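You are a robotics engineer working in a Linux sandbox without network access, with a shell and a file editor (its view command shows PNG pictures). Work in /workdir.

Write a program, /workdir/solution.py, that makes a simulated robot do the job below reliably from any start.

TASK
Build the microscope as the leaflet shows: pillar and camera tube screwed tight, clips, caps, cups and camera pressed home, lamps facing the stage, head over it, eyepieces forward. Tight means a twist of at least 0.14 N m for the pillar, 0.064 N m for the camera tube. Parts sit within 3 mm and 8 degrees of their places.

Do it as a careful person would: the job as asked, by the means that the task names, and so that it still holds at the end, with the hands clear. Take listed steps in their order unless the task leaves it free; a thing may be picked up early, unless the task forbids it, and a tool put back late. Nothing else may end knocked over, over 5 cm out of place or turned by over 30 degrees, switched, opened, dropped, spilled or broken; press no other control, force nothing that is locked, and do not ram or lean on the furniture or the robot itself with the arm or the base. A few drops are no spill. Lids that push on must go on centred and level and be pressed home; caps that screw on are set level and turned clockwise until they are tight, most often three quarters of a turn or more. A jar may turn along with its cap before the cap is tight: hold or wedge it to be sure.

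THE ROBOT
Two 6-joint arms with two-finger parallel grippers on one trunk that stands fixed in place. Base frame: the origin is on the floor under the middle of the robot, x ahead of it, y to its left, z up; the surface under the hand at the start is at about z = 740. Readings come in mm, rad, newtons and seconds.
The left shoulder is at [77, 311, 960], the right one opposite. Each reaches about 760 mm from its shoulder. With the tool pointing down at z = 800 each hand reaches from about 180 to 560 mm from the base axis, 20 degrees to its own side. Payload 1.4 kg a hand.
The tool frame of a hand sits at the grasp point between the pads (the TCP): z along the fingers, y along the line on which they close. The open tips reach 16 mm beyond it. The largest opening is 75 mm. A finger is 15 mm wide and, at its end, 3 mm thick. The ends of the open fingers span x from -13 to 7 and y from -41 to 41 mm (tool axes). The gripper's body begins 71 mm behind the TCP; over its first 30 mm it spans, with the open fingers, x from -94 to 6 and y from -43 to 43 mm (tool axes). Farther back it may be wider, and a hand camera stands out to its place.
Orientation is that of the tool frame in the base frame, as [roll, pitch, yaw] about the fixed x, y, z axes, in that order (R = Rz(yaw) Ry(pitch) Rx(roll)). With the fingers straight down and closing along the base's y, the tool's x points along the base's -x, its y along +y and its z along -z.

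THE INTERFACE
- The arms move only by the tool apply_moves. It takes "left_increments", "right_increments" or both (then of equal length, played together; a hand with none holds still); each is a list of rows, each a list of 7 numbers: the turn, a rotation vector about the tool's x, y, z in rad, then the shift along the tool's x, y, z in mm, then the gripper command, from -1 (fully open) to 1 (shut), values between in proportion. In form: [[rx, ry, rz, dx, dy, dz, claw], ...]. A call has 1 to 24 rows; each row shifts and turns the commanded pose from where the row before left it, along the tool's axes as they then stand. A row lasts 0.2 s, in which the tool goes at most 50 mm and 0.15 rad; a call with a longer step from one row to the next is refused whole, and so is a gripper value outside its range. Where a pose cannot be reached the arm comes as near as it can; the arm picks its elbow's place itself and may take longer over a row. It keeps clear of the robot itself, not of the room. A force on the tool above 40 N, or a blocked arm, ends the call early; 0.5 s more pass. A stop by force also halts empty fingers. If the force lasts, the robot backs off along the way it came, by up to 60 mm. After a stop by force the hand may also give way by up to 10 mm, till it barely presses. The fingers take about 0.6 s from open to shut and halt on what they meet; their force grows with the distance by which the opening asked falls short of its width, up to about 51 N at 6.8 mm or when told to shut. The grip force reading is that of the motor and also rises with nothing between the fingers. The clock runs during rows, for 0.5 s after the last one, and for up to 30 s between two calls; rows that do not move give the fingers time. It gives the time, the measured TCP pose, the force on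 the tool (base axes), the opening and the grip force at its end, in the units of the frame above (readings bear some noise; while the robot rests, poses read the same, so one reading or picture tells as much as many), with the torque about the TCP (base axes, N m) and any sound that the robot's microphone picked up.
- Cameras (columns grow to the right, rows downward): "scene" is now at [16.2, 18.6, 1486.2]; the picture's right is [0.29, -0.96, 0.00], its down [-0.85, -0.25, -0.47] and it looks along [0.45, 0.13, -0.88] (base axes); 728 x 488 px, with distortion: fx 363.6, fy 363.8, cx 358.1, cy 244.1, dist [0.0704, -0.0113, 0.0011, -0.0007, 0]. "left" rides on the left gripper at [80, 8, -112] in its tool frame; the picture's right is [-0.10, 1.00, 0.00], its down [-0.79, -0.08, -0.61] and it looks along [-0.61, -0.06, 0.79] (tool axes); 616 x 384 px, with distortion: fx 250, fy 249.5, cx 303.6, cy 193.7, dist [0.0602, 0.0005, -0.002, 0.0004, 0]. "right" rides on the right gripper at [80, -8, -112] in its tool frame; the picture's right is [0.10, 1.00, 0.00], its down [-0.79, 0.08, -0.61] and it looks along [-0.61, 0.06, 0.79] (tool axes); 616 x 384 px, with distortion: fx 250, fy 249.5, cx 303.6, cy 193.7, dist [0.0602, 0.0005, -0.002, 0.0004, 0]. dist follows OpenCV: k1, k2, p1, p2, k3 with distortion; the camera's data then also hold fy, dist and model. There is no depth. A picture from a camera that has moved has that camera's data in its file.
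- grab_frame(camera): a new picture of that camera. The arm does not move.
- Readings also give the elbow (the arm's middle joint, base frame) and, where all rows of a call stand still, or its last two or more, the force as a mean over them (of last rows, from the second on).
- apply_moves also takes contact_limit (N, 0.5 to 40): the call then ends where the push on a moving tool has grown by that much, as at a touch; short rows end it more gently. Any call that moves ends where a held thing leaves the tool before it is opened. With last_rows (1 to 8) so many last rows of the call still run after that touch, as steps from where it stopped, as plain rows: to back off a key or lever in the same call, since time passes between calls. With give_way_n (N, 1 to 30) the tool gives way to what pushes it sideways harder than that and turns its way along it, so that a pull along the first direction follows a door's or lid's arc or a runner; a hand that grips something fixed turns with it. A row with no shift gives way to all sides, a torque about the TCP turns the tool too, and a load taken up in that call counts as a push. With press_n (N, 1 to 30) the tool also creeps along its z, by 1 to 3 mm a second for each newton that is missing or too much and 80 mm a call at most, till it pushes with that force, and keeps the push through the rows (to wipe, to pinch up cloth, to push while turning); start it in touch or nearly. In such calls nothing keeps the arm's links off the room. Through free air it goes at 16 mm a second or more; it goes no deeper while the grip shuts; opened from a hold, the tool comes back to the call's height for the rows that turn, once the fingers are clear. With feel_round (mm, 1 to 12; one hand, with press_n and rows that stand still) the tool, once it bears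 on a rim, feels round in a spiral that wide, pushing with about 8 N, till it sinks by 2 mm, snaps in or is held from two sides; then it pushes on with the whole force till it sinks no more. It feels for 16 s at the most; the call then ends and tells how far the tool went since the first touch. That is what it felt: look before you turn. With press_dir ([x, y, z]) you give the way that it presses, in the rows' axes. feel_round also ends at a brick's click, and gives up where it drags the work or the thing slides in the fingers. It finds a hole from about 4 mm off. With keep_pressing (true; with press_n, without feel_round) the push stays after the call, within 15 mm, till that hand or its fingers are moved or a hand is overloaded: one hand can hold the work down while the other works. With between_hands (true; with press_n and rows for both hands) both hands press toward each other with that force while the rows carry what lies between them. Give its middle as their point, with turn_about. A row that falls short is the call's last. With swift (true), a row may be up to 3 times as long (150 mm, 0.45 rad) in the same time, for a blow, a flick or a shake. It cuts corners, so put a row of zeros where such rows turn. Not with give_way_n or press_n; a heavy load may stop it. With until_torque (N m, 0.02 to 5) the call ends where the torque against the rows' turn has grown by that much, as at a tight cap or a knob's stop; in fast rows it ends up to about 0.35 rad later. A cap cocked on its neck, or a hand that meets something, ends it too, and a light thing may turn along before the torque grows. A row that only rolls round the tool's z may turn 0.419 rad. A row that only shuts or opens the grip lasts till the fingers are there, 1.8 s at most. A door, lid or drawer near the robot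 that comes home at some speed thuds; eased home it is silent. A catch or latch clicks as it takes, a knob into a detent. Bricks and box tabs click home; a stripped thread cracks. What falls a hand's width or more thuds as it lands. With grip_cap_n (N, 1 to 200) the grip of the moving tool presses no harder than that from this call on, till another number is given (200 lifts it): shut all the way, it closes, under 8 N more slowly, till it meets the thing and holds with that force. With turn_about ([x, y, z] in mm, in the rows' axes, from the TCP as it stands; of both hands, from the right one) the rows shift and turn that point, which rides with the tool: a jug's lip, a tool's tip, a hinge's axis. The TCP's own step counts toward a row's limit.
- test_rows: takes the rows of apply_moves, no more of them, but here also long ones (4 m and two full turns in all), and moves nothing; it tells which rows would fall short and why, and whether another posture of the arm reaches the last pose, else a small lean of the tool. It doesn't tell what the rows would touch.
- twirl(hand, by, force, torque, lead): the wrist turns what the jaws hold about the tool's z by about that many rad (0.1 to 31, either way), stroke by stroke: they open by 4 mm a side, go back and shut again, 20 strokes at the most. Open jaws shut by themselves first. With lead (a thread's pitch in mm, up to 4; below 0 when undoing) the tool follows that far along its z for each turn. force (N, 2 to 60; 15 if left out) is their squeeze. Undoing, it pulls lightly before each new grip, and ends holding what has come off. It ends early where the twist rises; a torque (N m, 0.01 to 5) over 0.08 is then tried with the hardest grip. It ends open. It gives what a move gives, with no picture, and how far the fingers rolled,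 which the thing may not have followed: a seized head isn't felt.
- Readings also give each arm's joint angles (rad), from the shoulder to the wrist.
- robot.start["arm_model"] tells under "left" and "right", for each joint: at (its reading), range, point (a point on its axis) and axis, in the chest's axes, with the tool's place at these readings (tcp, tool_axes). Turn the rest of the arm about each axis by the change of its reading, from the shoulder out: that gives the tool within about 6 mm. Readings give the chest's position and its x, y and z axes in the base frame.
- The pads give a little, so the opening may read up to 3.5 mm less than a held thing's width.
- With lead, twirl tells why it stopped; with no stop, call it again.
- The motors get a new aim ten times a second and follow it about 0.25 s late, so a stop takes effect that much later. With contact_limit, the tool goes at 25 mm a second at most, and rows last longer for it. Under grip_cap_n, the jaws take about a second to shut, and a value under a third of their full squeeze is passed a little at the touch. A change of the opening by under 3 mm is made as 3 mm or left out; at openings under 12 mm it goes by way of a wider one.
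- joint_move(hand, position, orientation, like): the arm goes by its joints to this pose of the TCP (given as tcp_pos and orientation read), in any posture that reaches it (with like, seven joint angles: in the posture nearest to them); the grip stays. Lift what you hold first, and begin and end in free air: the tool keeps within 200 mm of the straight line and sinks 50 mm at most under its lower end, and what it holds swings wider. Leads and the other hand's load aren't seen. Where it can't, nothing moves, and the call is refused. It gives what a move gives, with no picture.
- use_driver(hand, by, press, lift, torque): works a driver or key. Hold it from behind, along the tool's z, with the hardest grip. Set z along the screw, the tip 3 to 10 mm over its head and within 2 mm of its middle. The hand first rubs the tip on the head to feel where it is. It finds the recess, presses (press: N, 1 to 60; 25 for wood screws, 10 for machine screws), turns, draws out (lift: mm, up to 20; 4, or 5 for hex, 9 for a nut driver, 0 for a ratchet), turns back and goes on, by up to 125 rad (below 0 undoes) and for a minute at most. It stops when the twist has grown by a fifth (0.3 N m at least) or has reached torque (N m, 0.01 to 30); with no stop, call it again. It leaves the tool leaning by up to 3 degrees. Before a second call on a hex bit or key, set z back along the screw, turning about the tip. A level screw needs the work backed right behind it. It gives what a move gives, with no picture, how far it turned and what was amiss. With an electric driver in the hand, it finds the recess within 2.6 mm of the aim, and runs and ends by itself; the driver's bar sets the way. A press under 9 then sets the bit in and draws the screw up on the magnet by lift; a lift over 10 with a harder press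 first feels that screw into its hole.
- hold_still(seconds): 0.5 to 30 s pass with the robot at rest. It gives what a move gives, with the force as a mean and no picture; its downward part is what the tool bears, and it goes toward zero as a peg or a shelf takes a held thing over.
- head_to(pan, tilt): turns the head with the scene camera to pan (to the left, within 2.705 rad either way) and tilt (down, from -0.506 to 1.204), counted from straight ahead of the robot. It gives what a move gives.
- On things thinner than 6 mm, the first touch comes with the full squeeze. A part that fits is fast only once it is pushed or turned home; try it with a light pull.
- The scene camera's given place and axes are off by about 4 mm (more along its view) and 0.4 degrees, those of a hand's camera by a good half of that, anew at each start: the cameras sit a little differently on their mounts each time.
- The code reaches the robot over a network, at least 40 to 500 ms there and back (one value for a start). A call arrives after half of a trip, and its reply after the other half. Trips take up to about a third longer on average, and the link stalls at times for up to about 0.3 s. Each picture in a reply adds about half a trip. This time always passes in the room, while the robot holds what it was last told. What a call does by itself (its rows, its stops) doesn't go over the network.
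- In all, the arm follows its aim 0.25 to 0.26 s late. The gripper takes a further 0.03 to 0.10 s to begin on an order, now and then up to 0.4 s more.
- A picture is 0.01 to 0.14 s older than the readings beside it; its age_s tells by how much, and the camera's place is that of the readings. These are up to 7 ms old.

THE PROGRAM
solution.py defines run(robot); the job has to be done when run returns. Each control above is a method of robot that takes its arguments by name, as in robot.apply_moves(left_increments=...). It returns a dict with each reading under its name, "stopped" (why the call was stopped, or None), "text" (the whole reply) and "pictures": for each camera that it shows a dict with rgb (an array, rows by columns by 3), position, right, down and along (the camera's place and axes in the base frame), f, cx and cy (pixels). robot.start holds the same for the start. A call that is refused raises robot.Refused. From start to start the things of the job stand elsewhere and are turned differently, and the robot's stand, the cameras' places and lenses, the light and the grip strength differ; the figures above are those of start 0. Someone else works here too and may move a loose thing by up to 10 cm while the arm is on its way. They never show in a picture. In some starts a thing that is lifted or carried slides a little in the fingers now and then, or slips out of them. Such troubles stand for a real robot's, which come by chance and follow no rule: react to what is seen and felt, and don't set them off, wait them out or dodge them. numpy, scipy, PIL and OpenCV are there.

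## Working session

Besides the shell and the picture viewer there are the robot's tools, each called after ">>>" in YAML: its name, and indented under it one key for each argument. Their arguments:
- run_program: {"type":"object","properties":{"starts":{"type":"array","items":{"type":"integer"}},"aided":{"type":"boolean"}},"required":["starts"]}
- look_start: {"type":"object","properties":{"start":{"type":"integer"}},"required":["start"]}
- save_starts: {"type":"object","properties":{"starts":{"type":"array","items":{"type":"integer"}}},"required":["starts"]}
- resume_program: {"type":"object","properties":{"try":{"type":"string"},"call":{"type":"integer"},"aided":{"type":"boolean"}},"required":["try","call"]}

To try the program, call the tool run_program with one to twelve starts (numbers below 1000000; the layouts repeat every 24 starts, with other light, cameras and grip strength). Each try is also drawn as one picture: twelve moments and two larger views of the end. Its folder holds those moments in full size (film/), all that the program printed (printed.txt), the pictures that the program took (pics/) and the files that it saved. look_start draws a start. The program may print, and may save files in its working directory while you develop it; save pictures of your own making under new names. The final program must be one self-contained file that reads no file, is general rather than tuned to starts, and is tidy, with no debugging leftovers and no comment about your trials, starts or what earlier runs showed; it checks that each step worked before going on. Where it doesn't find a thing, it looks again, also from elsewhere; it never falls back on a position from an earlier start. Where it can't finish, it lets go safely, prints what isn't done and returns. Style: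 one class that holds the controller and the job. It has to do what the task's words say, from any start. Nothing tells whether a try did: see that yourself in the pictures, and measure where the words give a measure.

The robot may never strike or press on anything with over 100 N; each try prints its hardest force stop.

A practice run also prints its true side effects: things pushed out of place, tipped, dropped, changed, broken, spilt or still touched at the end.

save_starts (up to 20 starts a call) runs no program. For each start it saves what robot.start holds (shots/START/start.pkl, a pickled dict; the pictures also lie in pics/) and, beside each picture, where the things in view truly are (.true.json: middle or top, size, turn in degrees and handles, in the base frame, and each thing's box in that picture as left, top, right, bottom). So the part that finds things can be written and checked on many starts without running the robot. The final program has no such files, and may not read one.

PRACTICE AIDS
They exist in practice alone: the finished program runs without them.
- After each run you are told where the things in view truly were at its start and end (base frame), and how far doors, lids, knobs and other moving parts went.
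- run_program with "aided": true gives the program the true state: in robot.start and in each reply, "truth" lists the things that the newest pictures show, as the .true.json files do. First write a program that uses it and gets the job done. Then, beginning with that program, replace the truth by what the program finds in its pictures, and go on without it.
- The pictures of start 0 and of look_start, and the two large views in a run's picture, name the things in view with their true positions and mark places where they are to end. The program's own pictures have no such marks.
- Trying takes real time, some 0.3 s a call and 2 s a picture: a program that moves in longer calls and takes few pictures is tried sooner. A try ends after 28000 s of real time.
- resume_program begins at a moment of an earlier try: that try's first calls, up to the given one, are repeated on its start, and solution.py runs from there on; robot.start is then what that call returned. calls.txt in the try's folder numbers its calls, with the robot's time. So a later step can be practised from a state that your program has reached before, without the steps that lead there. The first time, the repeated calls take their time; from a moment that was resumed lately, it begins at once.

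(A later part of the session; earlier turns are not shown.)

```bash
cd /workdir; sed -n 1,270p src/m_job.py
```

```text
    # ------------------------------------------------------------ taking and leaving parts

    def grasp(self, part, leg, squeeze=None):
        """Takes a part with a leg's grip, after a close look at it and at what lies round it."""
        belief, hand, width = self.belief, leg.hand, min(leg.width + leg.start.spare, 75)
        self.park(OTHER[hand])
        self.claw[hand] = max(self.claw[hand], 1 - 2 * width / 75)
        self.tried = belief.pose(part) @ leg.take
        self.go(hand, belief.pose(part) @ leg.take @ frame(-35 * Z))
        self.open(hand, width)
        self.review(hand, part)
        self.slide(hand, belief.pose(part) @ leg.take @ frame(-14 * Z))
        self.review(hand, part, wide=False)
        tool = belief.pose(part) @ leg.take
        self.settle(hand, tool @ frame(-5 * Z), tolerance=2.5)
        miss = self.settle(hand, tool, tolerance=1.0 if part.shape.radius < 32 or part.kind in ("plate", "lamp") else 2.0)
        if np.linalg.norm(miss[:3]) > 5:
            raise Trouble(f"something is in the way at the {part.kind}")
        width = self.shut(hand, squeeze or SQUEEZE.get(part.kind, 50))
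        self.note("grasp", part.kind, miss, width, leg.width)
        if not -4.5 - 10 * (part.kind == "cup") < width - leg.width < 3:
            self.let_go(hand, leg.width + leg.start.spare - width)
            if part.seat is None:
                self.lose(part)
            raise Trouble(f"the {part.kind} is not in the grip")

    def hold(self, part, leg):
        """From now on a part rides with the hand whose fingers have shut on it and lined it up."""
        belief, hand = self.belief, leg.hand
        belief.hand_over(part, hand)
        part.pose = turned(part.pose, swing(part.pose[:3, :3] @ leg.grip[:3, 1], Y), apply(part.pose, leg.point))
        part.pose = shifted(part.pose, -apply(part.pose, leg.point)[1] * Y)
        part.pinched, self.gripped = leg.point, belief.width[hand]
        belief.loosen(part, belief.in_grip(part, (0.6, 20, 0.6), (20, 2, 20)))
        slopes = both(belief.pose(hand)).T @ belief.between(part, hand, apply(belief.pose(part), leg.point))
        belief.constrain(slopes[[1, 3, 5]], np.zeros(3), np.array([0.3, 0.012, 0.012]))
        if part.kind in ("clip", "lamp"):
            roll = lever(belief.pose(part)[:3, :3] @ (part.shape.middle - leg.point))[:, 3:] @ belief.pose(part)[:3, 2]
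            belief.loosen(part, np.outer(roll, roll) * (2 * DEG) ** 2)

    def pick_up(self, part, leg):
        self.grasp(part, leg)
        self.hold(part, leg)
        self.slide(leg.hand, shifted(self.belief.pose(leg.hand), leg.start.out))
        self.check_hold(part)

    def check_hold(self, part, *others, wide=False):
        """Sees that a part is still in the hand and how it sits there, and that these other things have not moved."""
        hand = part.holder
        share = self.review(hand, part, *others, wide=wide)
        self.note("held", share, self.belief.width[hand])
        if self.belief.width[hand] < 0.5 * self.gripped:
            raise Trouble(f"the {part.kind} has slipped out")

    def let_go(self, hand, spare):
        """Opens the fingers and draws them back."""
        tool = self.belief.pose(hand)
        self.open(hand, self.belief.width[hand] + spare + 1)
        self.withdraw(hand, -35 * tool[:3, 2], 35 * unit(Z - tool[:3, 2]), 35 * Z)

    def set_down(self, part, stop, goal):
        belief, hand = self.belief, part.holder
        self.go(hand, shifted(goal, 22 * Z) @ inverse(part.pose))
        self.check_hold(part, wide=True)
        self.slide(hand, shifted(goal, 5 * Z) @ inverse(part.pose))
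        self.settle(hand, shifted(goal, 3 * Z) @ inverse(part.pose), tolerance=2)
        low = apply(belief.pose(part), part.shape.cloud)
        low = low[low[:, 2].argmin()]
        self.dip(hand, low, Z, low[2] - TABLE + 0.5)
        pose = belief.pose(part)
        self.note("down", difference(pose, goal))
        belief.hand_over(part, None)
        belief.pin(part, frame([*pose[:2, 3], goal[2, 3]], goal[:3, :3]), np.zeros((6, 6)))
        belief.loosen(part, doubt((2.5, 2.5, 0.4), (1.5, 1.5, 5)))
        self.let_go(hand, stop.spare + 11 * (part.kind == "cup"))
        self.review(hand, part, wide=False)

    def put_aside(self, part, *clear):
        """Lays a held part on a free place of the mat, well away from the points to keep clear."""
        belief = self.belief
        _, stop, goal = best_goal(belief, part, table_stops(belief, part, clear))
        if stop is None:
            raise Trouble(f"there is no place to lay the {part.kind} down")
        self.set_down(part, stop, goal)

    def make_room(self, part, things):
        """Moves the first of these things that a hand can take away from a part. Tells whether there was one."""
        spot = apply(self.belief.pose(part), part.shape.middle)
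        for thing in things:
            _, legs = plan(self.belief, thing, table_stops(self.belief, thing, [spot]))
            self.note("room", thing.kind, len(legs))
            if legs:
                self.pick_up(thing, legs[0])
                self.put_aside(thing, spot)
                return True
        return False

    # ------------------------------------------------------------ putting parts in

    def home(self, seat):
        return self.belief.pose(seat.parent) @ seat.pose

    def tip(self, part):
        return apply(self.belief.pose(part), part.shape.low[2] * Z)

    def offset(self, part, seat):
        """Where a part's lower end is against where it is when home, in the seat's axes."""
        return apply(inverse(self.home(seat)), self.tip(part)) - part.shape.low[2] * Z

    def yaw(self, part, seat, folds=None):
        """By how much a part is turned from the way it has to face in its seat."""
        axes, folds = (inverse(self.home(seat)) @ self.belief.pose(part))[:3, :3], folds or (4 if part.kind == "camera" else 1)
        return wrap(folds * math.atan2(axes[1, 0] - axes[0, 1], axes[0, 0] + axes[1, 1])) / folds

    def tool_for(self, part, seat, offset, yaw=None):
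        """The tool's pose that puts a held part square to its seat, by this offset in the seat's axes from home."""
        yaw = self.yaw(part, seat, 1) if yaw is None else yaw
        return self.home(seat) @ frame(offset, spin(2, yaw)) @ inverse(part.pose)

    def watch(self, part, seat, eyes, slides=True):
        """Sees with these cameras how a held part stands to its seat."""
        shares = [self.look(eye, seat.parent, part, slides=slides) for eye in eyes]
        self.note("watch", [(s[part], s[seat.parent]) for s in shares], self.offset(part, seat))
        seen = [share[seat.parent] for share in shares if share[seat.parent] is not None]
        if seen and max(seen) < 0.3:
            raise Trouble(f"the {seat.parent.kind} is not seen where it was")

    def witness(self, hand, seat):
        """Brings the other hand's camera to see a seat's mouth from the side. Gives the cameras that see it."""
        home = self.home(seat)
        mouth, axis = apply(home, (SHAPES[seat.kind].low[2] + seat.entry) * Z), home[:3, 2]
        sight = unit(mouth - apply(self.belief.pose(hand), [80, 0, -112]))
        targets = [mouth + up * axis + 6 * side for up in (1, 8, 16) for side in (X, Y, -X, -Y)]
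        return [hand] if self.vantage(OTHER[hand], targets, 170, (15, 50), [sight, axis]) is None else [OTHER[hand], hand]

    def poise(self, part, seat, spot, yaw):
        """Holds a part where a dip of the shoulder takes it to this spot at its seat's mouth."""
        hand, home = part.holder, self.home(seat)
        fall = self.fall(hand, self.tip(part))
        offset = np.append(spot, seat.entry) + 3.2 * (fall @ home[:3, :3]) / (fall @ home[:3, 2])
        miss = self.settle(hand, self.tool_for(part, seat, offset, yaw), apply(home, offset + part.shape.low[2] * Z),
                           unit(fall), 0.55 * seat.catch)
        self.note("poised", spot, miss)

    def push(self, part, seat, forces):
        """Pushes a held part toward its seat with one force after another. Gives how far it still is from home."""
        tool = self.tool_for(part, seat, self.offset(part, seat) * Z)
        self.bear(part.holder, [tool] * len(forces), self.tip(part), -np.outer(forces, self.home(seat)[:3, 2]))
        self.note("push", forces[-1], self.offset(part, seat), np.array(self.reply[part.holder + "_wrist_force"]))
        return self.offset(part, seat)[2]

    def enter(self, part, seat, yaw):
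        """Brings a held part into the mouth of its seat, trying spot after spot round where it is seen."""
        hand, axis = part.holder, self.home(seat)[:3, 2]
        self.tried = self.tool_for(part, seat, 0 * Z, yaw)
        self.go(hand, self.tool_for(part, seat, (seat.entry + 14) * Z, yaw))
        self.check_hold(part, seat.parent)
        eyes = self.witness(hand, seat)
        self.slide(hand, self.tool_for(part, seat, (seat.entry + 7) * Z, yaw), 4)
        self.heard.clear()
        for count, spot in enumerate(PECKS):
            if count % 3 == 0:
                self.watch(part, seat, eyes)
            self.poise(part, seat, spot * seat.catch, yaw)
            self.dip(hand, self.tip(part), axis, self.offset(part, seat)[2] - seat.entry + min(seat.free, 2.8))
            self.note("dipped", seat.entry, self.offset(part, seat))
            if seat.drop or self.push(part, seat, [1, 2, 3, 3]) < seat.entry - 0.55 * seat.free:
                self.watch(part, seat, eyes, slides=not seat.drop)
                *aside, height = self.offset(part, seat)
                if seat.drop or self.snapped() or (-3 < height < seat.entry - 0.4 * seat.free and math.hypot(*aside) < 1.6 + seat.catch / 2):
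                    return
            self.push(part, seat, [1, 0])
            self.dip(hand, self.tip(part), axis, self.offset(part, seat)[2] - seat.entry - 3)
        raise Trouble(f"the {part.kind} does not go in")

    def lower(self, part, seat, yaw):
        """Slides a held part down to its seat, pushing harder while it sticks. Gives how far it still is from home."""
        height, force = self.offset(part, seat)[2], 2.0
        while height > (1.2 if force < 6 else 2.5) and force < 15:
            heights = np.linspace(height, max(height - 30, -0.5), 3 + int(min(height, 30) / 5))
            path = [self.tool_for(part, seat, h * Z, yaw) for h in heights]
            self.bear(part.holder, path, self.tip(part), -force * self.home(seat)[:3, 2])
            height, before = self.offset(part, seat)[2], height
            force += 3 if height > (before + heights[-1]) / 2 else 0
            self.note("lowered", force, self.offset(part, seat), np.array(self.reply[part.holder + "_wrist_force"]))
        self.push(part, seat, [force, force + 1, force + 1])
        return self.push(part, seat, [force / 2, 0])

    def snapped(self):
        return any("snap" in sound or "click" in sound for sound in self.heard)

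    def press(self, seat, push):
        """Has a hand push harder and harder till a part is heard to snap into its seat; push takes a list of forces,
        and gives how far from home the part then seems to be."""
        force = 3
        with contextlib.suppress(Trouble):
            while force < 24 and not self.snapped() and push(force + np.array([1, 2, 3])) > -4:
                force += 3
            push(np.linspace(force, 0, 5)[1:])
        seat.fast = self.snapped()

    def stamp(self, part, seat):
        """Presses a part that sits loosely on its seat home with the fingertips."""
        belief, found = self.belief, best_stamp(self.belief, part)
        if found is None:
            raise Trouble(f"no hand can press the {part.kind} home")
        (hand, touch), (height, width), axis = found, TOPS[part.kind], self.home(seat)[:3, 2]
        self.note("stamp", hand, angle(touch[:3, 2], -Z) / DEG)
        self.park(OTHER[hand])
        self.claw[hand], self.tried = 1 - 2 * width / 75, belief.pose(part) @ touch
        self.go(hand, belief.pose(part) @ frame(12 * Z) @ touch)
        self.review(hand, part, wide=False)
        top, tool = apply(belief.pose(part), height * Z), belief.pose(part) @ touch
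        self.settle(hand, shifted(tool, 2.5 * axis), top + 2.5 * axis, axis, 0.9)

        def push(forces):
            self.bear(hand, [tool] * len(forces), top, -np.outer(forces, axis))
            self.note("stamped", forces[-1], difference(belief.pose(hand), tool), np.array(self.reply[hand + "_wrist_force"]))
            return difference(belief.pose(hand), tool)[:3] @ axis + 3

        self.heard.clear()
        push([1, 2, 3])
        self.press(seat, push)
        self.withdraw(hand, 30 * axis, 30 * unit(axis - belief.pose(hand)[:3, 2]))
        self.seat_down(part, seat, 0 if seat.fast else self.offset(part, seat)[2])
        self.confirm(part, seat, hand)
        if not seat.fast:
            raise Trouble(f"the {part.kind} has not snapped in")

    def seat_down(self, part, seat, height):
        """From now on a part rides with its seat's bearer, this far from home; all that bears it may have swivelled."""
        pose = seat.pose @ frame(height * Z, spin(2, self.yaw(part, seat, 1) * (part.kind in SWIVELS)))
        part.holder, part.seat, seat.part = seat.parent, seat, part
        rise = 0.4 if seat.fast else 0.7 if height == 0 else 1.5
        self.belief.pin(part, pose, doubt((0.4, 0.4, rise), (seat.lean, seat.lean, 3 * (part.kind in SWIVELS))))
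        self.unsettle(seat.parent, 1.5)

    def unsettle(self, part, degrees, yaw=0.0):
        """Allows that a seated part has turned about its axis by about this angle, and those that bear it a little."""
        if part.kind in SWIVELS:
            part.pose, span = about_z(part.pose, yaw), self.belief.span(part)
            self.belief.covariance[span, span] += doubt(0.15, (0.3 * part.seat.lean, 0.3 * part.seat.lean, degrees))
        if part.seat:
            self.unsettle(part.seat.parent, min(degrees, 2))

    def confirm(self, part, seat, hand):
        """Sees how a part sits in its seat. If it has slid off or fallen, it counts as loose again."""
        belief, sights = self.belief, []
        perched = seat.entry < 12 and not seat.fast
        guesses = [(doubt((1, 1, 4), (3, 3, 10)), 0.12)] + [(doubt((5, 5, 8), 15), 0.2)] * perched
        while True:
            share = self.look(hand, seat.parent, part)[part]
            if share is not None and share < 0.55 and self.refit(part, guesses, 0.55):
                share = belief.observe(hand, self.view.picture, part)
            *aside, height = self.offset(part, seat)
            tilt = angle(part.pose[:3, 2], seat.pose[:3, 2])
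            self.note("confirm", part.kind, share, self.offset(part, seat), "tilt", tilt / DEG, "yaw", self.yaw(part, seat) / DEG)
            gone = (share or 0) < 0.4 and perched and lacks(belief, hand, self.view.picture, part)
            if gone or (perched and (math.hypot(*aside) > 3.5 or tilt > 10 * DEG)):
                belief.hand_over(part, None)
                seat.part, part.seat, part.turns = None, None, 0.0
                if gone:
                    self.lose(part)
                raise Trouble(f"the {part.kind} does not sit in its place")
            if (share or 0) > 0.4 or len(sights) == 2:
                return
            sights.append(self.vantage(hand, apply(belief.pose(part), part.shape.middle), 160, (25, 70), sights))
            if sights[-1] is None:
                return
```

```bash
cd /workdir; sed -n 270,530p src/m_job.py
```

```text
    def bring(self, part, seat):
        """Takes a loose part to its seat, by way of the table where the grip has to change, and puts it in."""
        belief = self.belief
        for _ in range(7):
            cost, legs = plan(belief, part, seat_stops(belief, part, seat))
            self.note("plan", part.kind, cost, [(leg.hand, np.degrees(angle((leg.goal @ leg.grip)[:3, 2], -Z))) for leg in legs])
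            near, upon = neighbours(belief, part)
            if self.make_room(part, upon) or self.present(part, seat, min(cost - 3, 12)) or (not legs and self.make_room(part, near)):
                continue
            if not legs:
                raise Trouble(f"no hand reaches the {part.kind} and its seat")
            leg = legs[0]
            self.pick_up(part, leg)
            _, stop, goal = best_goal(belief, part, seat_stops(belief, part, seat) if leg.end.seated else [leg.end])
            if stop is None:
                self.put_aside(part)
            elif stop.seated:
                break
            else:
                self.set_down(part, stop, goal)
        else:
            raise Trouble(f"the {part.kind} cannot be taken the right way")
        yaw = rotvec(inverse(self.home(seat)) @ goal)[2]
        self.enter(part, seat, yaw)
        self.finish(part, seat, yaw)

    def finish(self, part, seat, yaw):
        """Takes a held part that has entered its seat as far in as it goes, and leaves it there."""
        hand, height = part.holder, 1.5 * (seat.fit == "press")
        with contextlib.suppress(Trouble):
            self.park(OTHER[hand])
            if seat.fit == "press":
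                self.press(seat, lambda forces: self.push(part, seat, forces))
            elif seat.fit == "screw":
                height = SCREWS[part.kind].turns * SCREWS[part.kind].lead
                self.push(part, seat, [4, 4, 2, 0])
            elif not seat.drop:
                height = self.lower(part, seat, yaw)
        self.seat_down(part, seat, 0 if seat.fast or (seat.fit is None and height < 2.5) else height)
        self.let_go(hand, 7)
        self.confirm(part, seat, hand)

    # ------------------------------------------------------------ turning parts in their seats

    def take_to_turn(self, part, yaw, squeeze=None):
        """Grips a seated part for turning it. Gives the leg, the part's axis as a pose at the pads, and the tool's arc."""
        found = best_stroke(self.belief, part, yaw)
        if found is None:
            raise Trouble(f"no hand can turn the {part.kind}")
        leg, stroke = found
        self.note("stroke", part.kind, leg.hand, yaw / DEG, stroke / DEG, angle((self.belief.pose(part) @ leg.take)[:3, 2], -Z) / DEG, leg.point)
        self.grasp(part, leg, squeeze)
        return leg, self.belief.pose(part) @ frame(leg.point[2] * Z), stroke

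    @staticmethod
    def arc(tool, pivot, yaw):
        shares = np.linspace(0, 1, math.ceil(abs(yaw) / 0.125) + 2)
        return [turned(tool, share * yaw * pivot[:3, 2], pivot[:3, 3]) for share in shares]

    def dragged(self, hand, bearer, stroke):
        """Sees by how much a part that swivels has turned along with a stroke."""
        belief, pose, shares = self.belief, bearer.pose, []
        self.unsettle(bearer, 3)
        picture = Picture(self.robot.grab_frame(camera=hand)["pictures"][hand])
        yaws = np.linspace(0, stroke, int(abs(stroke) / (10 * DEG)) + 2)
        for yaw in yaws:
            bearer.pose = about_z(pose, yaw)
            shares.append((belief.observe(hand, picture, bearer, extra=doubt(1.5, (0.3, 0.3, 4))) or (0,))[0])
            if shares[0] > 0.65:
                break
        bearer.pose = about_z(pose, yaws[np.argmax(shares)])
        self.unsettle(bearer, 5 * bool(np.argmax(shares)))
        self.look(hand, bearer)
        self.note("dragged", shares, rotvec(inverse(pose) @ bearer.pose)[2] / DEG)
        return abs(rotvec(inverse(pose) @ bearer.pose)[2])

    def screw(self, part, seat):
        """Turns a part clockwise, stroke by stroke, till the pads slip on it or its bearer turns along with it,
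        at a twist well above the one asked for."""
        belief, thread, firm = self.belief, SCREWS[part.kind], 0
        leg, pivot, most = self.take_to_turn(part, -200 * DEG, thread.squeeze)
        hand, start = leg.hand, belief.pose(part) @ leg.take
        centre = pivot[:3, 3]
        while True:
            stroke = -min(-most, max((thread.turns - 0.1 - part.turns) * 2 * math.pi, thread.last))
            arc, twists = self.arc(belief.pose(hand), pivot, stroke), []
            for half in (arc[:len(arc) // 2], arc[len(arc) // 2:]):
                self.bear(hand, [belief.pose(hand), *half, half[-1], half[-1]], pivot[:3, 3], -thread.press * pivot[:3, 2])
                twists.append(-self.twist(hand, pivot))
            self.bear(hand, [belief.pose(hand)] * 2, pivot[:3, 3], np.zeros(3))
            self.open(hand, leg.width + 12)
            part.turns -= stroke / (2 * math.pi)
            part.pose = seat.pose @ frame(max(thread.turns - part.turns, 0) * thread.lead * Z)
            dragged = self.dragged(hand, seat.parent, stroke) if seat.parent.kind in SWIVELS else 0
            firm = firm + 1 if np.mean(twists) > thread.twist else 0
            self.note("twist", twists, part.turns, self.spy(hand))
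            seat.fast = (dragged > 15 * DEG or firm >= thread.strokes) and part.turns > 0.7 * thread.turns
            if seat.fast or dragged > 15 * DEG or part.turns > thread.turns + 2.5:
                break
            pivot = belief.pose(part) @ frame(leg.point[2] * Z)
            tool = shifted(start, pivot[:3, 3] - centre)
            self.follow(hand, [self.reading(hand, pose) for pose in self.arc(tool, pivot, stroke)[::3][::-1]], 45)
            self.settle(hand, tool, tolerance=2)
            self.shut(hand, thread.squeeze)
        self.seat_down(part, seat, 0 if seat.fast else 2)
        self.let_go(hand, 0)
        self.confirm(part, seat, hand)
        if not seat.fast:
            raise Trouble(f"the {part.kind} does not get tight")

    def swivel(self, part, seat, goal=0.0):
        """Turns a seated part till it has the goal's yaw; the camera only the way that keeps its tube tight."""
        belief = self.belief

        def wanted():
            yaw = goal - self.yaw(part, seat)
            return yaw - math.pi / 2 if part.kind == "camera" and yaw > 0 else yaw

        for count in range(6):
            if abs(goal - self.yaw(part, seat)) < ASKEW[part.kind] * (1 + 0.25 * max(count - 1, 0)) + 0.15 * abs(goal):
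                return
            leg, pivot, stroke = self.take_to_turn(part, wanted())
            hand, tool = leg.hand, belief.pose(leg.hand)
            stroke = min(stroke, wanted(), key=abs) if abs(stroke) > 20 * DEG else wanted()
            done = aim = 0.0
            for _ in range(4):
                arc = self.arc(turned(tool, done * pivot[:3, 2], pivot[:3, 3]), pivot, aim + stroke - 2 * done)
                aim += stroke - done
                self.bear(hand, arc + arc[-1:], pivot[:3, 3], -0.5 * pivot[:3, 2])
                done = rotvec(belief.pose(hand) @ inverse(tool)) @ pivot[:3, 2]
                self.note("swivel", stroke / DEG, done / DEG, self.twist(hand, pivot))
                if abs(stroke - done) < 0.4 * ASKEW[part.kind]:
                    break
            self.bear(hand, [belief.pose(hand)] * 2, pivot[:3, 3], np.zeros(3))
            self.unsettle(part, 2 + abs(done) / DEG / 15, done)
            self.let_go(hand, 9)
            self.confirm(part, seat, hand)
        raise Trouble(f"the {part.kind} does not face the right way")

    def present(self, part, seat, most):
        """Turns the head for the time being, if that brings the cost of filling a seat on it under the most allowed."""
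        belief, head = self.belief, self.belief.of("head")[0]
        pose = head.pose
        for yaw in np.array([30, -30, 60, -60]) * DEG if most > 4 and seat.on in ("head", "eyepiece") else ():
            head.pose = about_z(head.seat.pose, yaw)
            cost = plan(belief, part, seat_stops(belief, part, seat))[0]
            head.pose = pose
            if cost < most:
                self.swivel(head, head.seat, yaw)
                return True
        return False

    # ------------------------------------------------------------ the job

    def recover(self):
        """Frees both hands after a step that has not worked."""
        belief = self.belief
        for hand in sorted(SIDE, key=lambda hand: belief.held(hand) is not None):
            part = belief.held(hand)
            if part and belief.width[hand] < 0.5 * self.gripped:
                self.lose(part)
            elif part:
                self.withdraw(hand, 25 * Z, 45 * Z)
                self.find_all()
                self.put_aside(part)
            if min(Space(belief, hand).clearance(belief.posture(hand), belief.width[hand])) < 10:
                self.let_go(hand, 8 * (self.claw[hand] == 1))
            self.park(hand)

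    def find_all(self):
        """Looks for lost things that have not been searched for since they went missing."""
        for everywhere in (False, True, True):
            if any(thing.lost and thing not in self.missing and (everywhere or thing.clues) for thing in self.belief.things):
                self.search(everywhere)
        self.missing = [thing for thing in self.belief.things if thing.lost]

    def fill(self, seat):
        """Gets one seat's part in, fast and facing the right way."""
        belief = self.belief
        self.find_all()
        if seat.part is None:
            if seat.parent.lost or all(part.lost or part.seat for part in belief.of(seat.kind)):
                self.search(True)
            parts = [part for part in belief.of(seat.kind) if not part.lost and part.seat is None]
            if seat.parent.lost or not parts:
                raise Trouble(f"the {seat.on if parts else seat.kind} is not found")
            self.bring(min(parts, key=lambda part: len(parts) > 1 and plan(belief, part, seat_stops(belief, part, seat))[0]), seat)
        if seat.fit is None and not seat.drop and self.offset(seat.part, seat)[2] > 2.5:
            self.hold(seat.part, self.take_to_turn(seat.part, STEP)[0])
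            self.finish(seat.part, seat, None)
            raise Trouble(f"the {seat.kind} sticks on its way in")
        if seat.fit == "press" and not seat.fast:
            self.stamp(seat.part, seat)
        if seat.fit == "screw" and not seat.fast:
            self.screw(seat.part, seat)
        if seat.kind in SWIVELS:
            self.swivel(seat.part, seat)

    def achieve(self, seat):
        """Tries to fill a seat, each time in another way. Gives what stood against it last, or None."""
        self.belief.failed.clear()
        for _ in range(6):
            self.tried = None
            try:
                return self.fill(seat)
            except self.setbacks as setback:
                self.note("TROUBLE", setback)
                reason = str(setback)
                self.belief.failed += [] if self.tried is None else [self.tried]
            for _ in range(4):
                try:
                    self.recover()
                    break
                except self.setbacks as setback:
                    self.note("TROUBLE in recovery", setback)
        return reason

    def inspect(self):
        """Sees from both sides how the parts that swivel have come to stand."""
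        belief = self.belief
        for part in belief.of(*SWIVELS):
            self.unsettle(part, 2)
        for hand in SIDE:
            self.park(OTHER[hand])
            for kind, rises in (("head", (40, 80)), ("lamp", (25, 50))):
                part = max(belief.of(kind), key=lambda part: SIDE[hand] * belief.pose(part)[1, 3])
                if self.vantage(hand, apply(belief.pose(part), part.shape.middle), 220, rises) is not None:
                    self.look(hand)
        self.note("inspected", [(part.kind, self.yaw(part, part.seat) / DEG) for part in belief.of(*SWIVELS)])

    def build(self):
        """Does the leaflet's steps in their order, and squares up what they have turned."""
        belief, seats = self.belief, [seat for step in self.steps for seat in step]
        self.survey()
        for step in self.steps:
            for i, seat in enumerate(step):
                bearers = [thing for thing in belief.of(seat.on) if thing.seat or seat.on == "base"]
                seat.parent = bearers[i % len(bearers)]
                reason = self.achieve(seat)
                if reason:
                    return print(f"Not done: the {seat.kind} and the steps after it, since {reason}.")
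            if step[0].kind == "cup":
                with contextlib.suppress(*self.setbacks):
                    self.inspect()
            for seat in reversed(seats) if step[0].kind in ("tube", "cup") else ():
                if seat.part and seat.kind in SWIVELS and self.achieve(seat):
                    print(f"Not done: the {seat.kind} does not face quite the right way.")
        with contextlib.suppress(*self.setbacks):
            self.recover()

    def note(self, *words):
        pass


def run(robot):
    Builder(robot).build()
```

```bash
cd /workdir; cat src/f_belief.py src/g_grips.py
```

```text
# ---------------------------------------------------------------- what is known of the arms and the things

OFFSET, FLEX, LASH, PLAY, FOOT, MOUNT = (slice(i, i + 6) for i in range(0, 36, 6))
PLAY_SPREAD = np.array([0.8, 0.9, 1.2, 2, 2, 2]) * 1e-3
ARM_ERRORS = np.concatenate([np.zeros(6), [0, 0.8, 0.3, 7.4, 9, 0], [-1.5, -0.5, -0.1, -0.5, 0, -1], np.zeros(18)]) * 1e-3
ARM_SPREAD = np.concatenate([[0.02, 0.02, 0.02, 0.05, 0.03, 0.04], [0, 0.001, 0.002, 0.005, 0.007, 0], np.full(6, 0.001),
                             PLAY_SPREAD, [14, 10, 8, 0.004, 0.006, 0.004], [1.8, 1.8, 2.5, 0.004, 0.004, 0.004]])
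SCENE_SPREAD = np.array([4, 4, 7, 0.008, 0.008, 0.008])
FIRST = {"left": 0, "right": 36, "scene": 72, "things": 78}
KIT = ["leaflet", "base", "wide tray", "small tray", "head", "arm", "pillar", "sleeve", "camera", "plate", "filter",
       "tube", "eyepiece", "eyepiece", "cup", "cup", "cap", "lamp", "lamp", "clip", "clip"]
NOWHERE = frame([-1e4, 0, -1e4])


def both(axes):
    return np.kron(np.eye(2), axes[:3, :3])


def doubt(shift, turn):
    """The covariance of a step with these deviations in mm and degrees, one number or three for each."""
    return np.diag(np.concatenate([np.broadcast_to(shift, 3), np.broadcast_to(turn, 3) * DEG]) ** 2)


class Thing:
    """A part or a fixture. Its pose counts from its holder: the room (None), a hand's name or another thing."""

    def __init__(self, kind):
        self.kind, self.shape, self.pose, self.holder = kind, SHAPES[kind], NOWHERE, None
        self.seat, self.pinched, self.clues, self.sure, self.turns = None, None, [], False, 0.0

    @property
    def lost(self):
        return self.holder is None and self.pose[2, 3] < 0


class Belief:
    """One Kalman filter over the errors of the arms and the cameras and the poses of all things."""

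    def __init__(self):
        self.things, self.errors = [Thing(kind) for kind in KIT], np.concatenate([ARM_ERRORS, ARM_ERRORS, np.zeros(6)])
        self.covariance = np.diag(np.concatenate([ARM_SPREAD, ARM_SPREAD, SCENE_SPREAD, np.zeros(6 * len(KIT))]) ** 2)
        self.read, self.width, self.mounts, self.greens, self.mat, self.floor = {}, {}, {}, {}, None, TABLE
        self.failed = []
        self.way, self.push = ({hand: np.zeros(6) for hand in SIDE} for _ in range(2))

    def span(self, owner, part=slice(0, 6)):
        first = FIRST[owner] if isinstance(owner, str) else FIRST["things"] + 6 * self.things.index(owner)
        return slice(first + part.start, first + part.stop)

    def take_reading(self, hand, joints, width):
        """An arm's play changes as it moves, so what was learnt of it fades."""
        kept = math.exp(-np.linalg.norm(joints - self.read.get(hand, joints)) / 0.35)
        span = self.span(hand, PLAY)
        self.errors[span] *= kept
        self.covariance[span] *= kept
        self.covariance[:, span] *= kept
        self.covariance[span, span] += (1 - kept ** 2) * np.diag(PLAY_SPREAD ** 2)
        self.way[hand] = np.clip(self.way[hand] + (joints - self.read.get(hand, joints)) / 0.0015, -1, 1)
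        self.read[hand], self.width[hand] = joints, width

    def arms(self):
        return {hand: (self.read[hand], self.width[hand], self.way[hand], self.push[hand]) for hand in SIDE}

    def recall(self, arms):
        """Takes the arms to be as they were at another time."""
        for hand, (read, width, way, push) in arms.items():
            self.take_reading(hand, read, width)
            self.way[hand], self.push[hand] = way, push

    def state(self):
        return self.errors.copy(), self.covariance.copy(), [thing.pose for thing in self.things], self.arms()

    def restore(self, state):
        self.recall(state[3])
        self.errors, self.covariance = state[0].copy(), state[1].copy()
        for thing, pose in zip(self.things, state[2]):
            thing.pose = pose

    def of(self, *kinds):
        return [thing for thing in self.things if thing.kind in kinds]

    def held(self, hand):
        return next((thing for thing in self.things if thing.holder == hand), None)

    def torques(self, hand, read):
        """What weighs on an arm's joints: itself, its load and the push that it gives."""
        return burden(hand, read, self.load(hand)) - self.push[hand]

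    def load(self, hand):
        return sum(WEIGHTS.get(thing.kind, 0) for thing in self.things if thing.holder == hand)

    def bend(self, hand, read):
        """What has to be added to an arm's readings to get its true joint angles."""
        offset, flex, lash, play = (self.errors[self.span(hand, part)] for part in (OFFSET, FLEX, LASH, PLAY))
        return offset + flex * self.torques(hand, read) + lash * self.way[hand] + play

    def posture(self, hand):
        return self.read[hand] + self.bend(hand, self.read[hand])

    def foot(self, hand):
        """Takes an arm's nominal frame to the room's."""
        return nudged(frame(shoulder(hand)), self.errors[self.span(hand, FOOT)]) @ frame(-shoulder(hand))

    def locate(self, owner):
        """The pose of a hand's tool or of a thing, and its step for a step of each of the filter's unknowns."""
        slopes = np.zeros((6, len(self.covariance)))
        if owner is None:
            return np.eye(4), slopes
        if isinstance(owner, str):
            joints, foot = self.posture(owner), self.foot(owner)
            pose, moves = foot @ forward(owner, joints), both(foot) @ jacobian(owner, joints)
            slopes[:, self.span(owner, OFFSET)] = slopes[:, self.span(owner, PLAY)] = moves
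            slopes[:, self.span(owner, FLEX)] = moves * self.torques(owner, self.read[owner])
            slopes[:, self.span(owner, LASH)] = moves * self.way[owner]
            slopes[:, self.span(owner, FOOT)] = lever(pose[:3, 3] - shoulder(owner))
            return pose, slopes
        holder, slopes = self.locate(owner.holder)
        pose = holder @ owner.pose
        slopes = lever(pose[:3, 3] - holder[:3, 3]) @ slopes
        slopes[:, self.span(owner)] += both(pose)
        return pose, slopes

    def pose(self, owner):
        if owner is None:
            return np.eye(4)
        if isinstance(owner, str):
            return self.foot(owner) @ forward(owner, self.posture(owner))
        return self.pose(owner.holder) @ owner.pose

    def camera(self, name, picture):
        if name == "scene":
            pose, slopes, span = picture.read, np.zeros((6, len(self.covariance))), self.span(name)
        else:
            tool, slopes = self.locate(name)
            mount = self.mounts.setdefault(name, inverse(forward(name, self.read[name])) @ picture.read)
            pose, span = tool @ mount, self.span(name, MOUNT)
            slopes = lever(pose[:3, 3] - tool[:3, 3]) @ slopes
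        slopes[:, span] += both(pose)
        return pose @ nudged(np.eye(4), self.errors[span]), slopes

    def place(self, thing, pose, covariance=np.zeros((6, 6))):
        """Sets a thing down in the room; the covariance is that of a step of its middle, in the room's axes."""
        thing.holder = None
        self.pin(thing, pose, 0)
        self.loosen(thing, covariance)

    def loosen(self, thing, covariance, step=np.zeros(6)):
        """Allows that a thing has moved against its holder; counted as a step of its middle in the room's axes."""
        own = lever(-thing.shape.middle) @ both(self.pose(thing)).T
        self.covariance[self.span(thing), self.span(thing)] += own @ covariance @ own.T
        thing.pose = thing.pose @ nudged(np.eye(4), own @ step)

    def in_grip(self, part, shift, turn):
        """The covariance of a step of a held part's middle, for deviations at the pinched point in the tool's axes."""
        moves = lever(self.pose(part)[:3, :3] @ (part.shape.middle - part.pinched)) @ both(self.pose(part.holder))
        return moves @ doubt(shift, turn) @ moves.T

    def pin(self, thing, pose, covariance):
        """Sets a thing's pose against its holder afresh; the covariance is that of a step in its own frame."""
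        span, thing.pose = self.span(thing), pose
        self.covariance[span] = self.covariance[:, span] = 0
        self.covariance[span, span] = covariance

    def hand_over(self, thing, holder):
        """From now on a thing rides with another holder."""
        (pose, slopes), (base, base_slopes), span = self.locate(thing), self.locate(holder), self.span(thing)
        change = np.eye(len(self.covariance))
        change[span] = both(pose).T @ (slopes - lever(pose[:3, 3] - base[:3, 3]) @ base_slopes)
        self.covariance = change @ self.covariance @ change.T
        thing.holder, thing.pose = holder, inverse(base) @ pose

    def update(self, slopes, information, gradient, floor):
        """Takes in evidence on the step that slopes stand for, which is never better than floor."""
        shared = self.covariance @ slopes.T
        gain = shared @ np.linalg.inv(np.eye(len(slopes)) + information @ (slopes @ shared + floor))
        change = gain @ gradient
        self.covariance -= gain @ information @ shared.T
        self.covariance = (self.covariance + self.covariance.T) / 2
        self.errors += change[:FIRST["things"]]
        for thing in self.things:
            thing.pose = thing.pose @ nudged(np.eye(4), change[self.span(thing)])

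    def constrain(self, slopes, wanted, deviation):
        """Takes in that the steps which slopes stand for have these values."""
        information = np.diag(1 / np.broadcast_to(deviation, len(slopes)) ** 2)
        self.update(slopes, information, information @ wanted, 0)

    def between(self, thing, other, point):
        """The slopes of a thing's step against another thing or a hand, taken at a point of the room."""
        (a, slopes), (b, other_slopes) = self.locate(thing), self.locate(other)
        return lever(point - a[:3, 3]) @ slopes - lever(point - b[:3, 3]) @ other_slopes

    def scene(self, *hands):
        """The shapes and poses of all things, then of the four fingers, then of the rest of the robot."""
        fingers, rest = [], [(TRUNK, np.eye(4))]
        for hand in hands or SIDE:
            tool, joints = self.pose(hand), apply(self.foot(hand), skeleton(hand, self.posture(hand))[1])
            fingers += [(FINGERS[way], tool @ frame(way * self.width[hand] / 2 * Y)) for way in (1, -1)]
            rest += [(link, frame(a, rot(swing(Z, b - a)))) for link, a, b in zip(LINKS, joints[1:], joints[2:])]
            rest.append((GRIPPER, tool))
        return [(thing.shape, self.pose(thing)) for thing in self.things] + fingers + rest

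    def observe(self, name, picture, thing, least=0.42, extra=None):
        """Fits a thing, or with thing = 0 or 1 a finger of the camera's hand, and learns from it if it fits.

        Gives the share of its edges that were found, or None if it is out of sight. With extra, the thing may have
        moved by a step of that covariance, and nothing is learnt: the share comes with the step that was seen."""
        scene, (camera, camera_slopes) = self.scene(), self.camera(name, picture)
        if isinstance(thing, Thing):
            index, (pose, slopes) = self.things.index(thing), self.locate(thing)
        else:
            index, (tool, slopes) = len(self.things) + 2 * list(SIDE).index(name) + thing, self.locate(name)
            pose = scene[index][1]
            slopes = lever(pose[:3, 3] - tool[:3, 3]) @ slopes
        shape = scene[index][0]
        slopes = slopes - lever(pose[:3, 3] - camera[:3, 3]) @ camera_slopes
        sight = apply(pose, shape.middle) - camera[:3, 3]
        blur = 0.2 + 0.12 * np.linalg.norm(sight) / picture.lens[0, 0]
        floor = doubt(blur, blur / shape.radius / DEG)
        floor[:3, :3] += np.outer(sight, sight) * (blur / shape.radius) ** 2
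        to_origin = lever(-pose[:3, :3] @ shape.middle)
        floor = to_origin @ floor @ to_origin.T
        prior = slopes @ self.covariance @ slopes.T + floor + (0 if extra is None else to_origin @ extra @ to_origin.T)
        fit = align(picture, camera, scene, index, prior)
        if fit is None:
            return None
        step, information, gradient, share = fit
        if extra is not None:
            return share, lever(pose[:3, :3] @ shape.middle) @ step
        if step @ np.linalg.solve(prior, step) > 40:
            return 0.0
        if share > least:
            self.update(slopes, information, gradient, floor)
        return share


# ---------------------------------------------------------------- how the parts are held, and where they go

ROUND = {"filter", "plate", "pillar", "sleeve", "cap", "tube", "eyepiece", "cup"}
SWIVELS = {"clip", "lamp", "arm", "head", "camera"}
STEP = 7.5 * DEG
TIP, PAD = [(2.2, 14), (5, 13.7)], [(2, 11), (0, 5), (-4, 0)]


def around(point, width, cost, depths, count=1, axis=Z):
    """Handles across a round piece, in so many directions; the point may be given by its height on the part's axis."""
    point = np.array(point) if np.ndim(point) else point * Z
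    return [(point, rot(2 * math.pi * i / count * axis) @ cross(axis, X), width, cost, depths) for i in range(count)]


def across(point, closing, width, cost, depths=PAD):
    return [(np.array(point), way * closing, width, cost, depths) for way in (1, -1)]


HANDLES = {
    "filter": around(1.5, 40, 0, None),
    "plate": around(2.5, 60, 0, None),
    "clip": around(9.5, 11, 0, TIP, 24) + across((0, -13, 2.7), Z, 1, 1, TIP) + across((0, -28, 2.7), Z, 1, 1.2, TIP),
    "lamp": around(13, 14.6, 0, TIP, 24) + across((0, -26.6, 52.6), rot(32 * DEG * X) @ Z, 17, 1.5, TIP)
    + across((0, 0, 36), Y, 4.8, 1.5, TIP),
    "pillar": around(70, 22, 0.2, PAD[1:]) + around(100, 22, 0, PAD[1:]) + around(130, 22, 0.1, PAD[1:]),
    "sleeve": around(45, 32, 0, PAD[1:]) + around(58, 32, 0.1, PAD[:2]),
    "arm": around(34, 44.4, 0.2, PAD, 24) + around(22, 44.4, 0.2, PAD[1:], 24) + across((0, -39.4, 28), X, 64, 0.3)
    + [h for a in range(-90, 91, 45) for h in across(rot(a * DEG * Z) @ [0, -30.6, 10] - 105.5 * Y, rot(a * DEG * Z) @ Y, 7.2, 3, PAD[:1])],
    "cap": around(7.5, 26, 0, TIP + PAD[:1]) + around(10, 26, 0.5, TIP),
    "head": [h for y, z, cost in ((-4, 46, 0), (6, 48, 0.1), (18, 48, 0.3), (6, 38, 0.1)) for h in across((0, y, z), X, 56, cost)]
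    + around(17, 58.8, 0.3, PAD[:2], 24) + around(-11, 50, 1.5, PAD[:2], 24)
    + [h for x in (-1, 1) for h in across((37 * x, -38.5, 42), Y, 36, 2) + across((37 * x, -40, 43.2), Z, 26.5, 2)
       + around([28 * x, -56.4, 82.7] - 12 * TUBE_AXIS, 30, 2.5, PAD[:2], 12, TUBE_AXIS)],
    "tube": around(17, 30, 0, PAD) + around(25, 30, 0.1, PAD[:2]) + around(9, 30, 0.5, PAD[:1]),
    "camera": around(22, 38, 0, PAD) + around(29, 38, 0.1, TIP + PAD[:2]),
    "eyepiece": around(13, 29, 0, PAD) + around(18, 29, 0.3, TIP),
    "cup": around(8, 32.9, 0, TIP + PAD[:1]) + around(9.5, 32.9, 2, [(2.2, 19)]) + around(8.5, 32.9, 4, [(2.2, 23)]),
}
TOPS = {"clip": (14.5, 0), "cap": (16, 8), "camera": (36, 18), "cup": (13.5, 26)}


class Grips:
    """The ways to pinch one kind of part: the tool's pose in the part's frame, the pinched point, width and cost."""

    def __init__(self, kind):
        found = []
        for point, closing, width, cost, depths in HANDLES[kind]:
            for tilt in np.arange(-24, 24) * STEP:
                down = rot(tilt * closing) @ unit(cross(closing, cross(closing, Z if abs(closing[2]) < 0.99 else X)))
                axes = np.column_stack([cross(closing, down), closing, down])
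                for x, z in depths or self.flush(axes, point[2]):
                    found.append((frame(point - axes @ [x, 0, z], axes), point, width, cost + 0.02 * max(z - 5, 0)))
        tools, points, widths, costs = (np.array(column, float) for column in zip(*found))
        inside = spread(tools, BALLS[:, :3] + widths[:, None, None] * BALLS[:, 4:] * Y)
        room = SHAPES[kind].distance(inside.reshape(-1, 3)).reshape(len(tools), -1) - BALLS[:, 3]
        kept = (room > np.where(BALLS[:, 2] > -60, -0.3, 4)).all(1)
        self.tools, self.points, self.widths, self.costs = tools[kept], points[kept], widths[kept], costs[kept]
        self.weak = ((self.points - self.tools[:, :3, 3]) * self.tools[:, :3, 2]).sum(1) > 17

    @staticmethod
    def flush(axes, height):
        """The point of the pads that takes a disc so that the fingers end level with its underside."""
        if axes[2, 2] > -0.6:
            return []
        corner = min([(7.5, 0, 16.2), (2.2, 0, 16.2), (-3, 0, 16.2)], key=lambda c: axes[2] @ c + 1e-3 * abs(c[0] - 2))
        return [(corner + (height - 0.8) * axes[2])[::2]]

    @classmethod
    @functools.cache
    def of(cls, kind):
        return cls(kind)


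def about_z(pose, angles):
    return pose @ frames(np.zeros(3), spin(2, angles))


def twins(kind, pose):
    """The poses that a part may be taken to have when it has this one, as far as they are of use for a grip."""
    if kind not in ROUND:
        return about_z(pose, np.arange(4 if kind == "camera" else 1) * math.pi / 2)
    if abs(pose[2, 2]) > 0.7:
        return about_z(pose, np.arange(24) * 2 * STEP)
    return about_z(pose, math.atan2(pose[2, 1], pose[2, 0]) + np.array([0, math.pi]))


class Seat:
    """Where a part goes on another and how it is made fast.

    It slides in by entry, of which it goes free under a light push; it finds its way in from catch off, may then
    lean by so many degrees, and is let go at drop above its place."""

    def __init__(self, kind, on, place, entry, free, catch, lean, fit=None, axes=None, drop=0.0):
        self.kind, self.on, self.pose, self.fit = kind, on, frame(place, axes), fit
        self.entry, self.free, self.catch, self.lean, self.drop = entry, free, catch, lean, drop
        self.parent, self.part, self.fast = None, None, False


def leaflet_steps():
    """The seats in the leaflet's order. Each names the kind of part that bears it."""
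    lean, aim = spin(0, 30 * DEG), math.atan2(64, 52)
    return [
        [Seat("filter", "base", (0, -30, DECK - 6.5), 6.5, 1.2, 1, 0.3, drop=2.2)],
        [Seat("plate", "base", (0, -30, DECK - 3.5), 3.5, 0.8, 1, 0.3, drop=2.7)],
        [Seat("clip", "base", (x, 10, DECK), 8, 4.5, 1, 1.5, "press") for x in (-22, 22)],
        [Seat("lamp", "base", (way * 64, 22, DECK), 11, 5, 1.2, 3, None, spin(2, -way * aim)) for way in (-1, 1)],
        [Seat("pillar", "base", (0, 75, 30), 10.5, 4, 1.2, 0.3, "screw")],
        [Seat("sleeve", "pillar", (0, 0, 0), 158, 5, 3, 0.5)],
        [Seat("arm", "pillar", (0, 0, 70), 88, 5, 3, 1.2)],
        [Seat("cap", "pillar", (0, 0, 150.8), 7.2, 3, 1.2, 1, "press")],
        [Seat("head", "arm", (0, -105.5, 17.5), 33, 7, 3.5, 0.7)],
        [Seat("tube", "head", (0, 8, 61), 6.5, 3, 1.2, 0.5, "screw")],
        [Seat("camera", "tube", (0, 0, 33.1), 6.2, 3, 1.2, 1, "press")],
        [Seat("eyepiece", "head", (x, -56.4, 82.7), 19.5, 5, 1.2, 1.5, None, lean) for x in (-28, 28)],
        [Seat("cup", "eyepiece", (0, 0, 23.3), 4.6, 2, 1.2, 2, "press") for _ in range(2)]]


def resting(kind, up, place=(0, 0), yaw=0.0):
    """The pose of a part that is laid on the table with this direction of its own upward, its middle over a place."""
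    shape, axes = SHAPES[kind], spin(2, yaw) @ rot(swing(up, Z) if up[2] > -0.999 else math.pi * X)
    for _ in range(4):
        down, (normals, depths) = -axes[2], shape.hull
        with np.errstate(divide="ignore"):
            face = normals[np.where(normals @ down > 0, depths / (normals @ down), np.inf).argmin()]
        axes = rot(swing(axes @ face, -Z)) @ axes
    return frame([*(place - (axes @ shape.middle)[:2]), TABLE - (shape.cloud @ axes[2]).min()], axes)


RESTS = {kind: [Z] for kind in HANDLES}
RESTS.update(clip=[X, -X], lamp=[X, -X], tube=[Z, X], eyepiece=[Z, X], camera=[Z, X])
```

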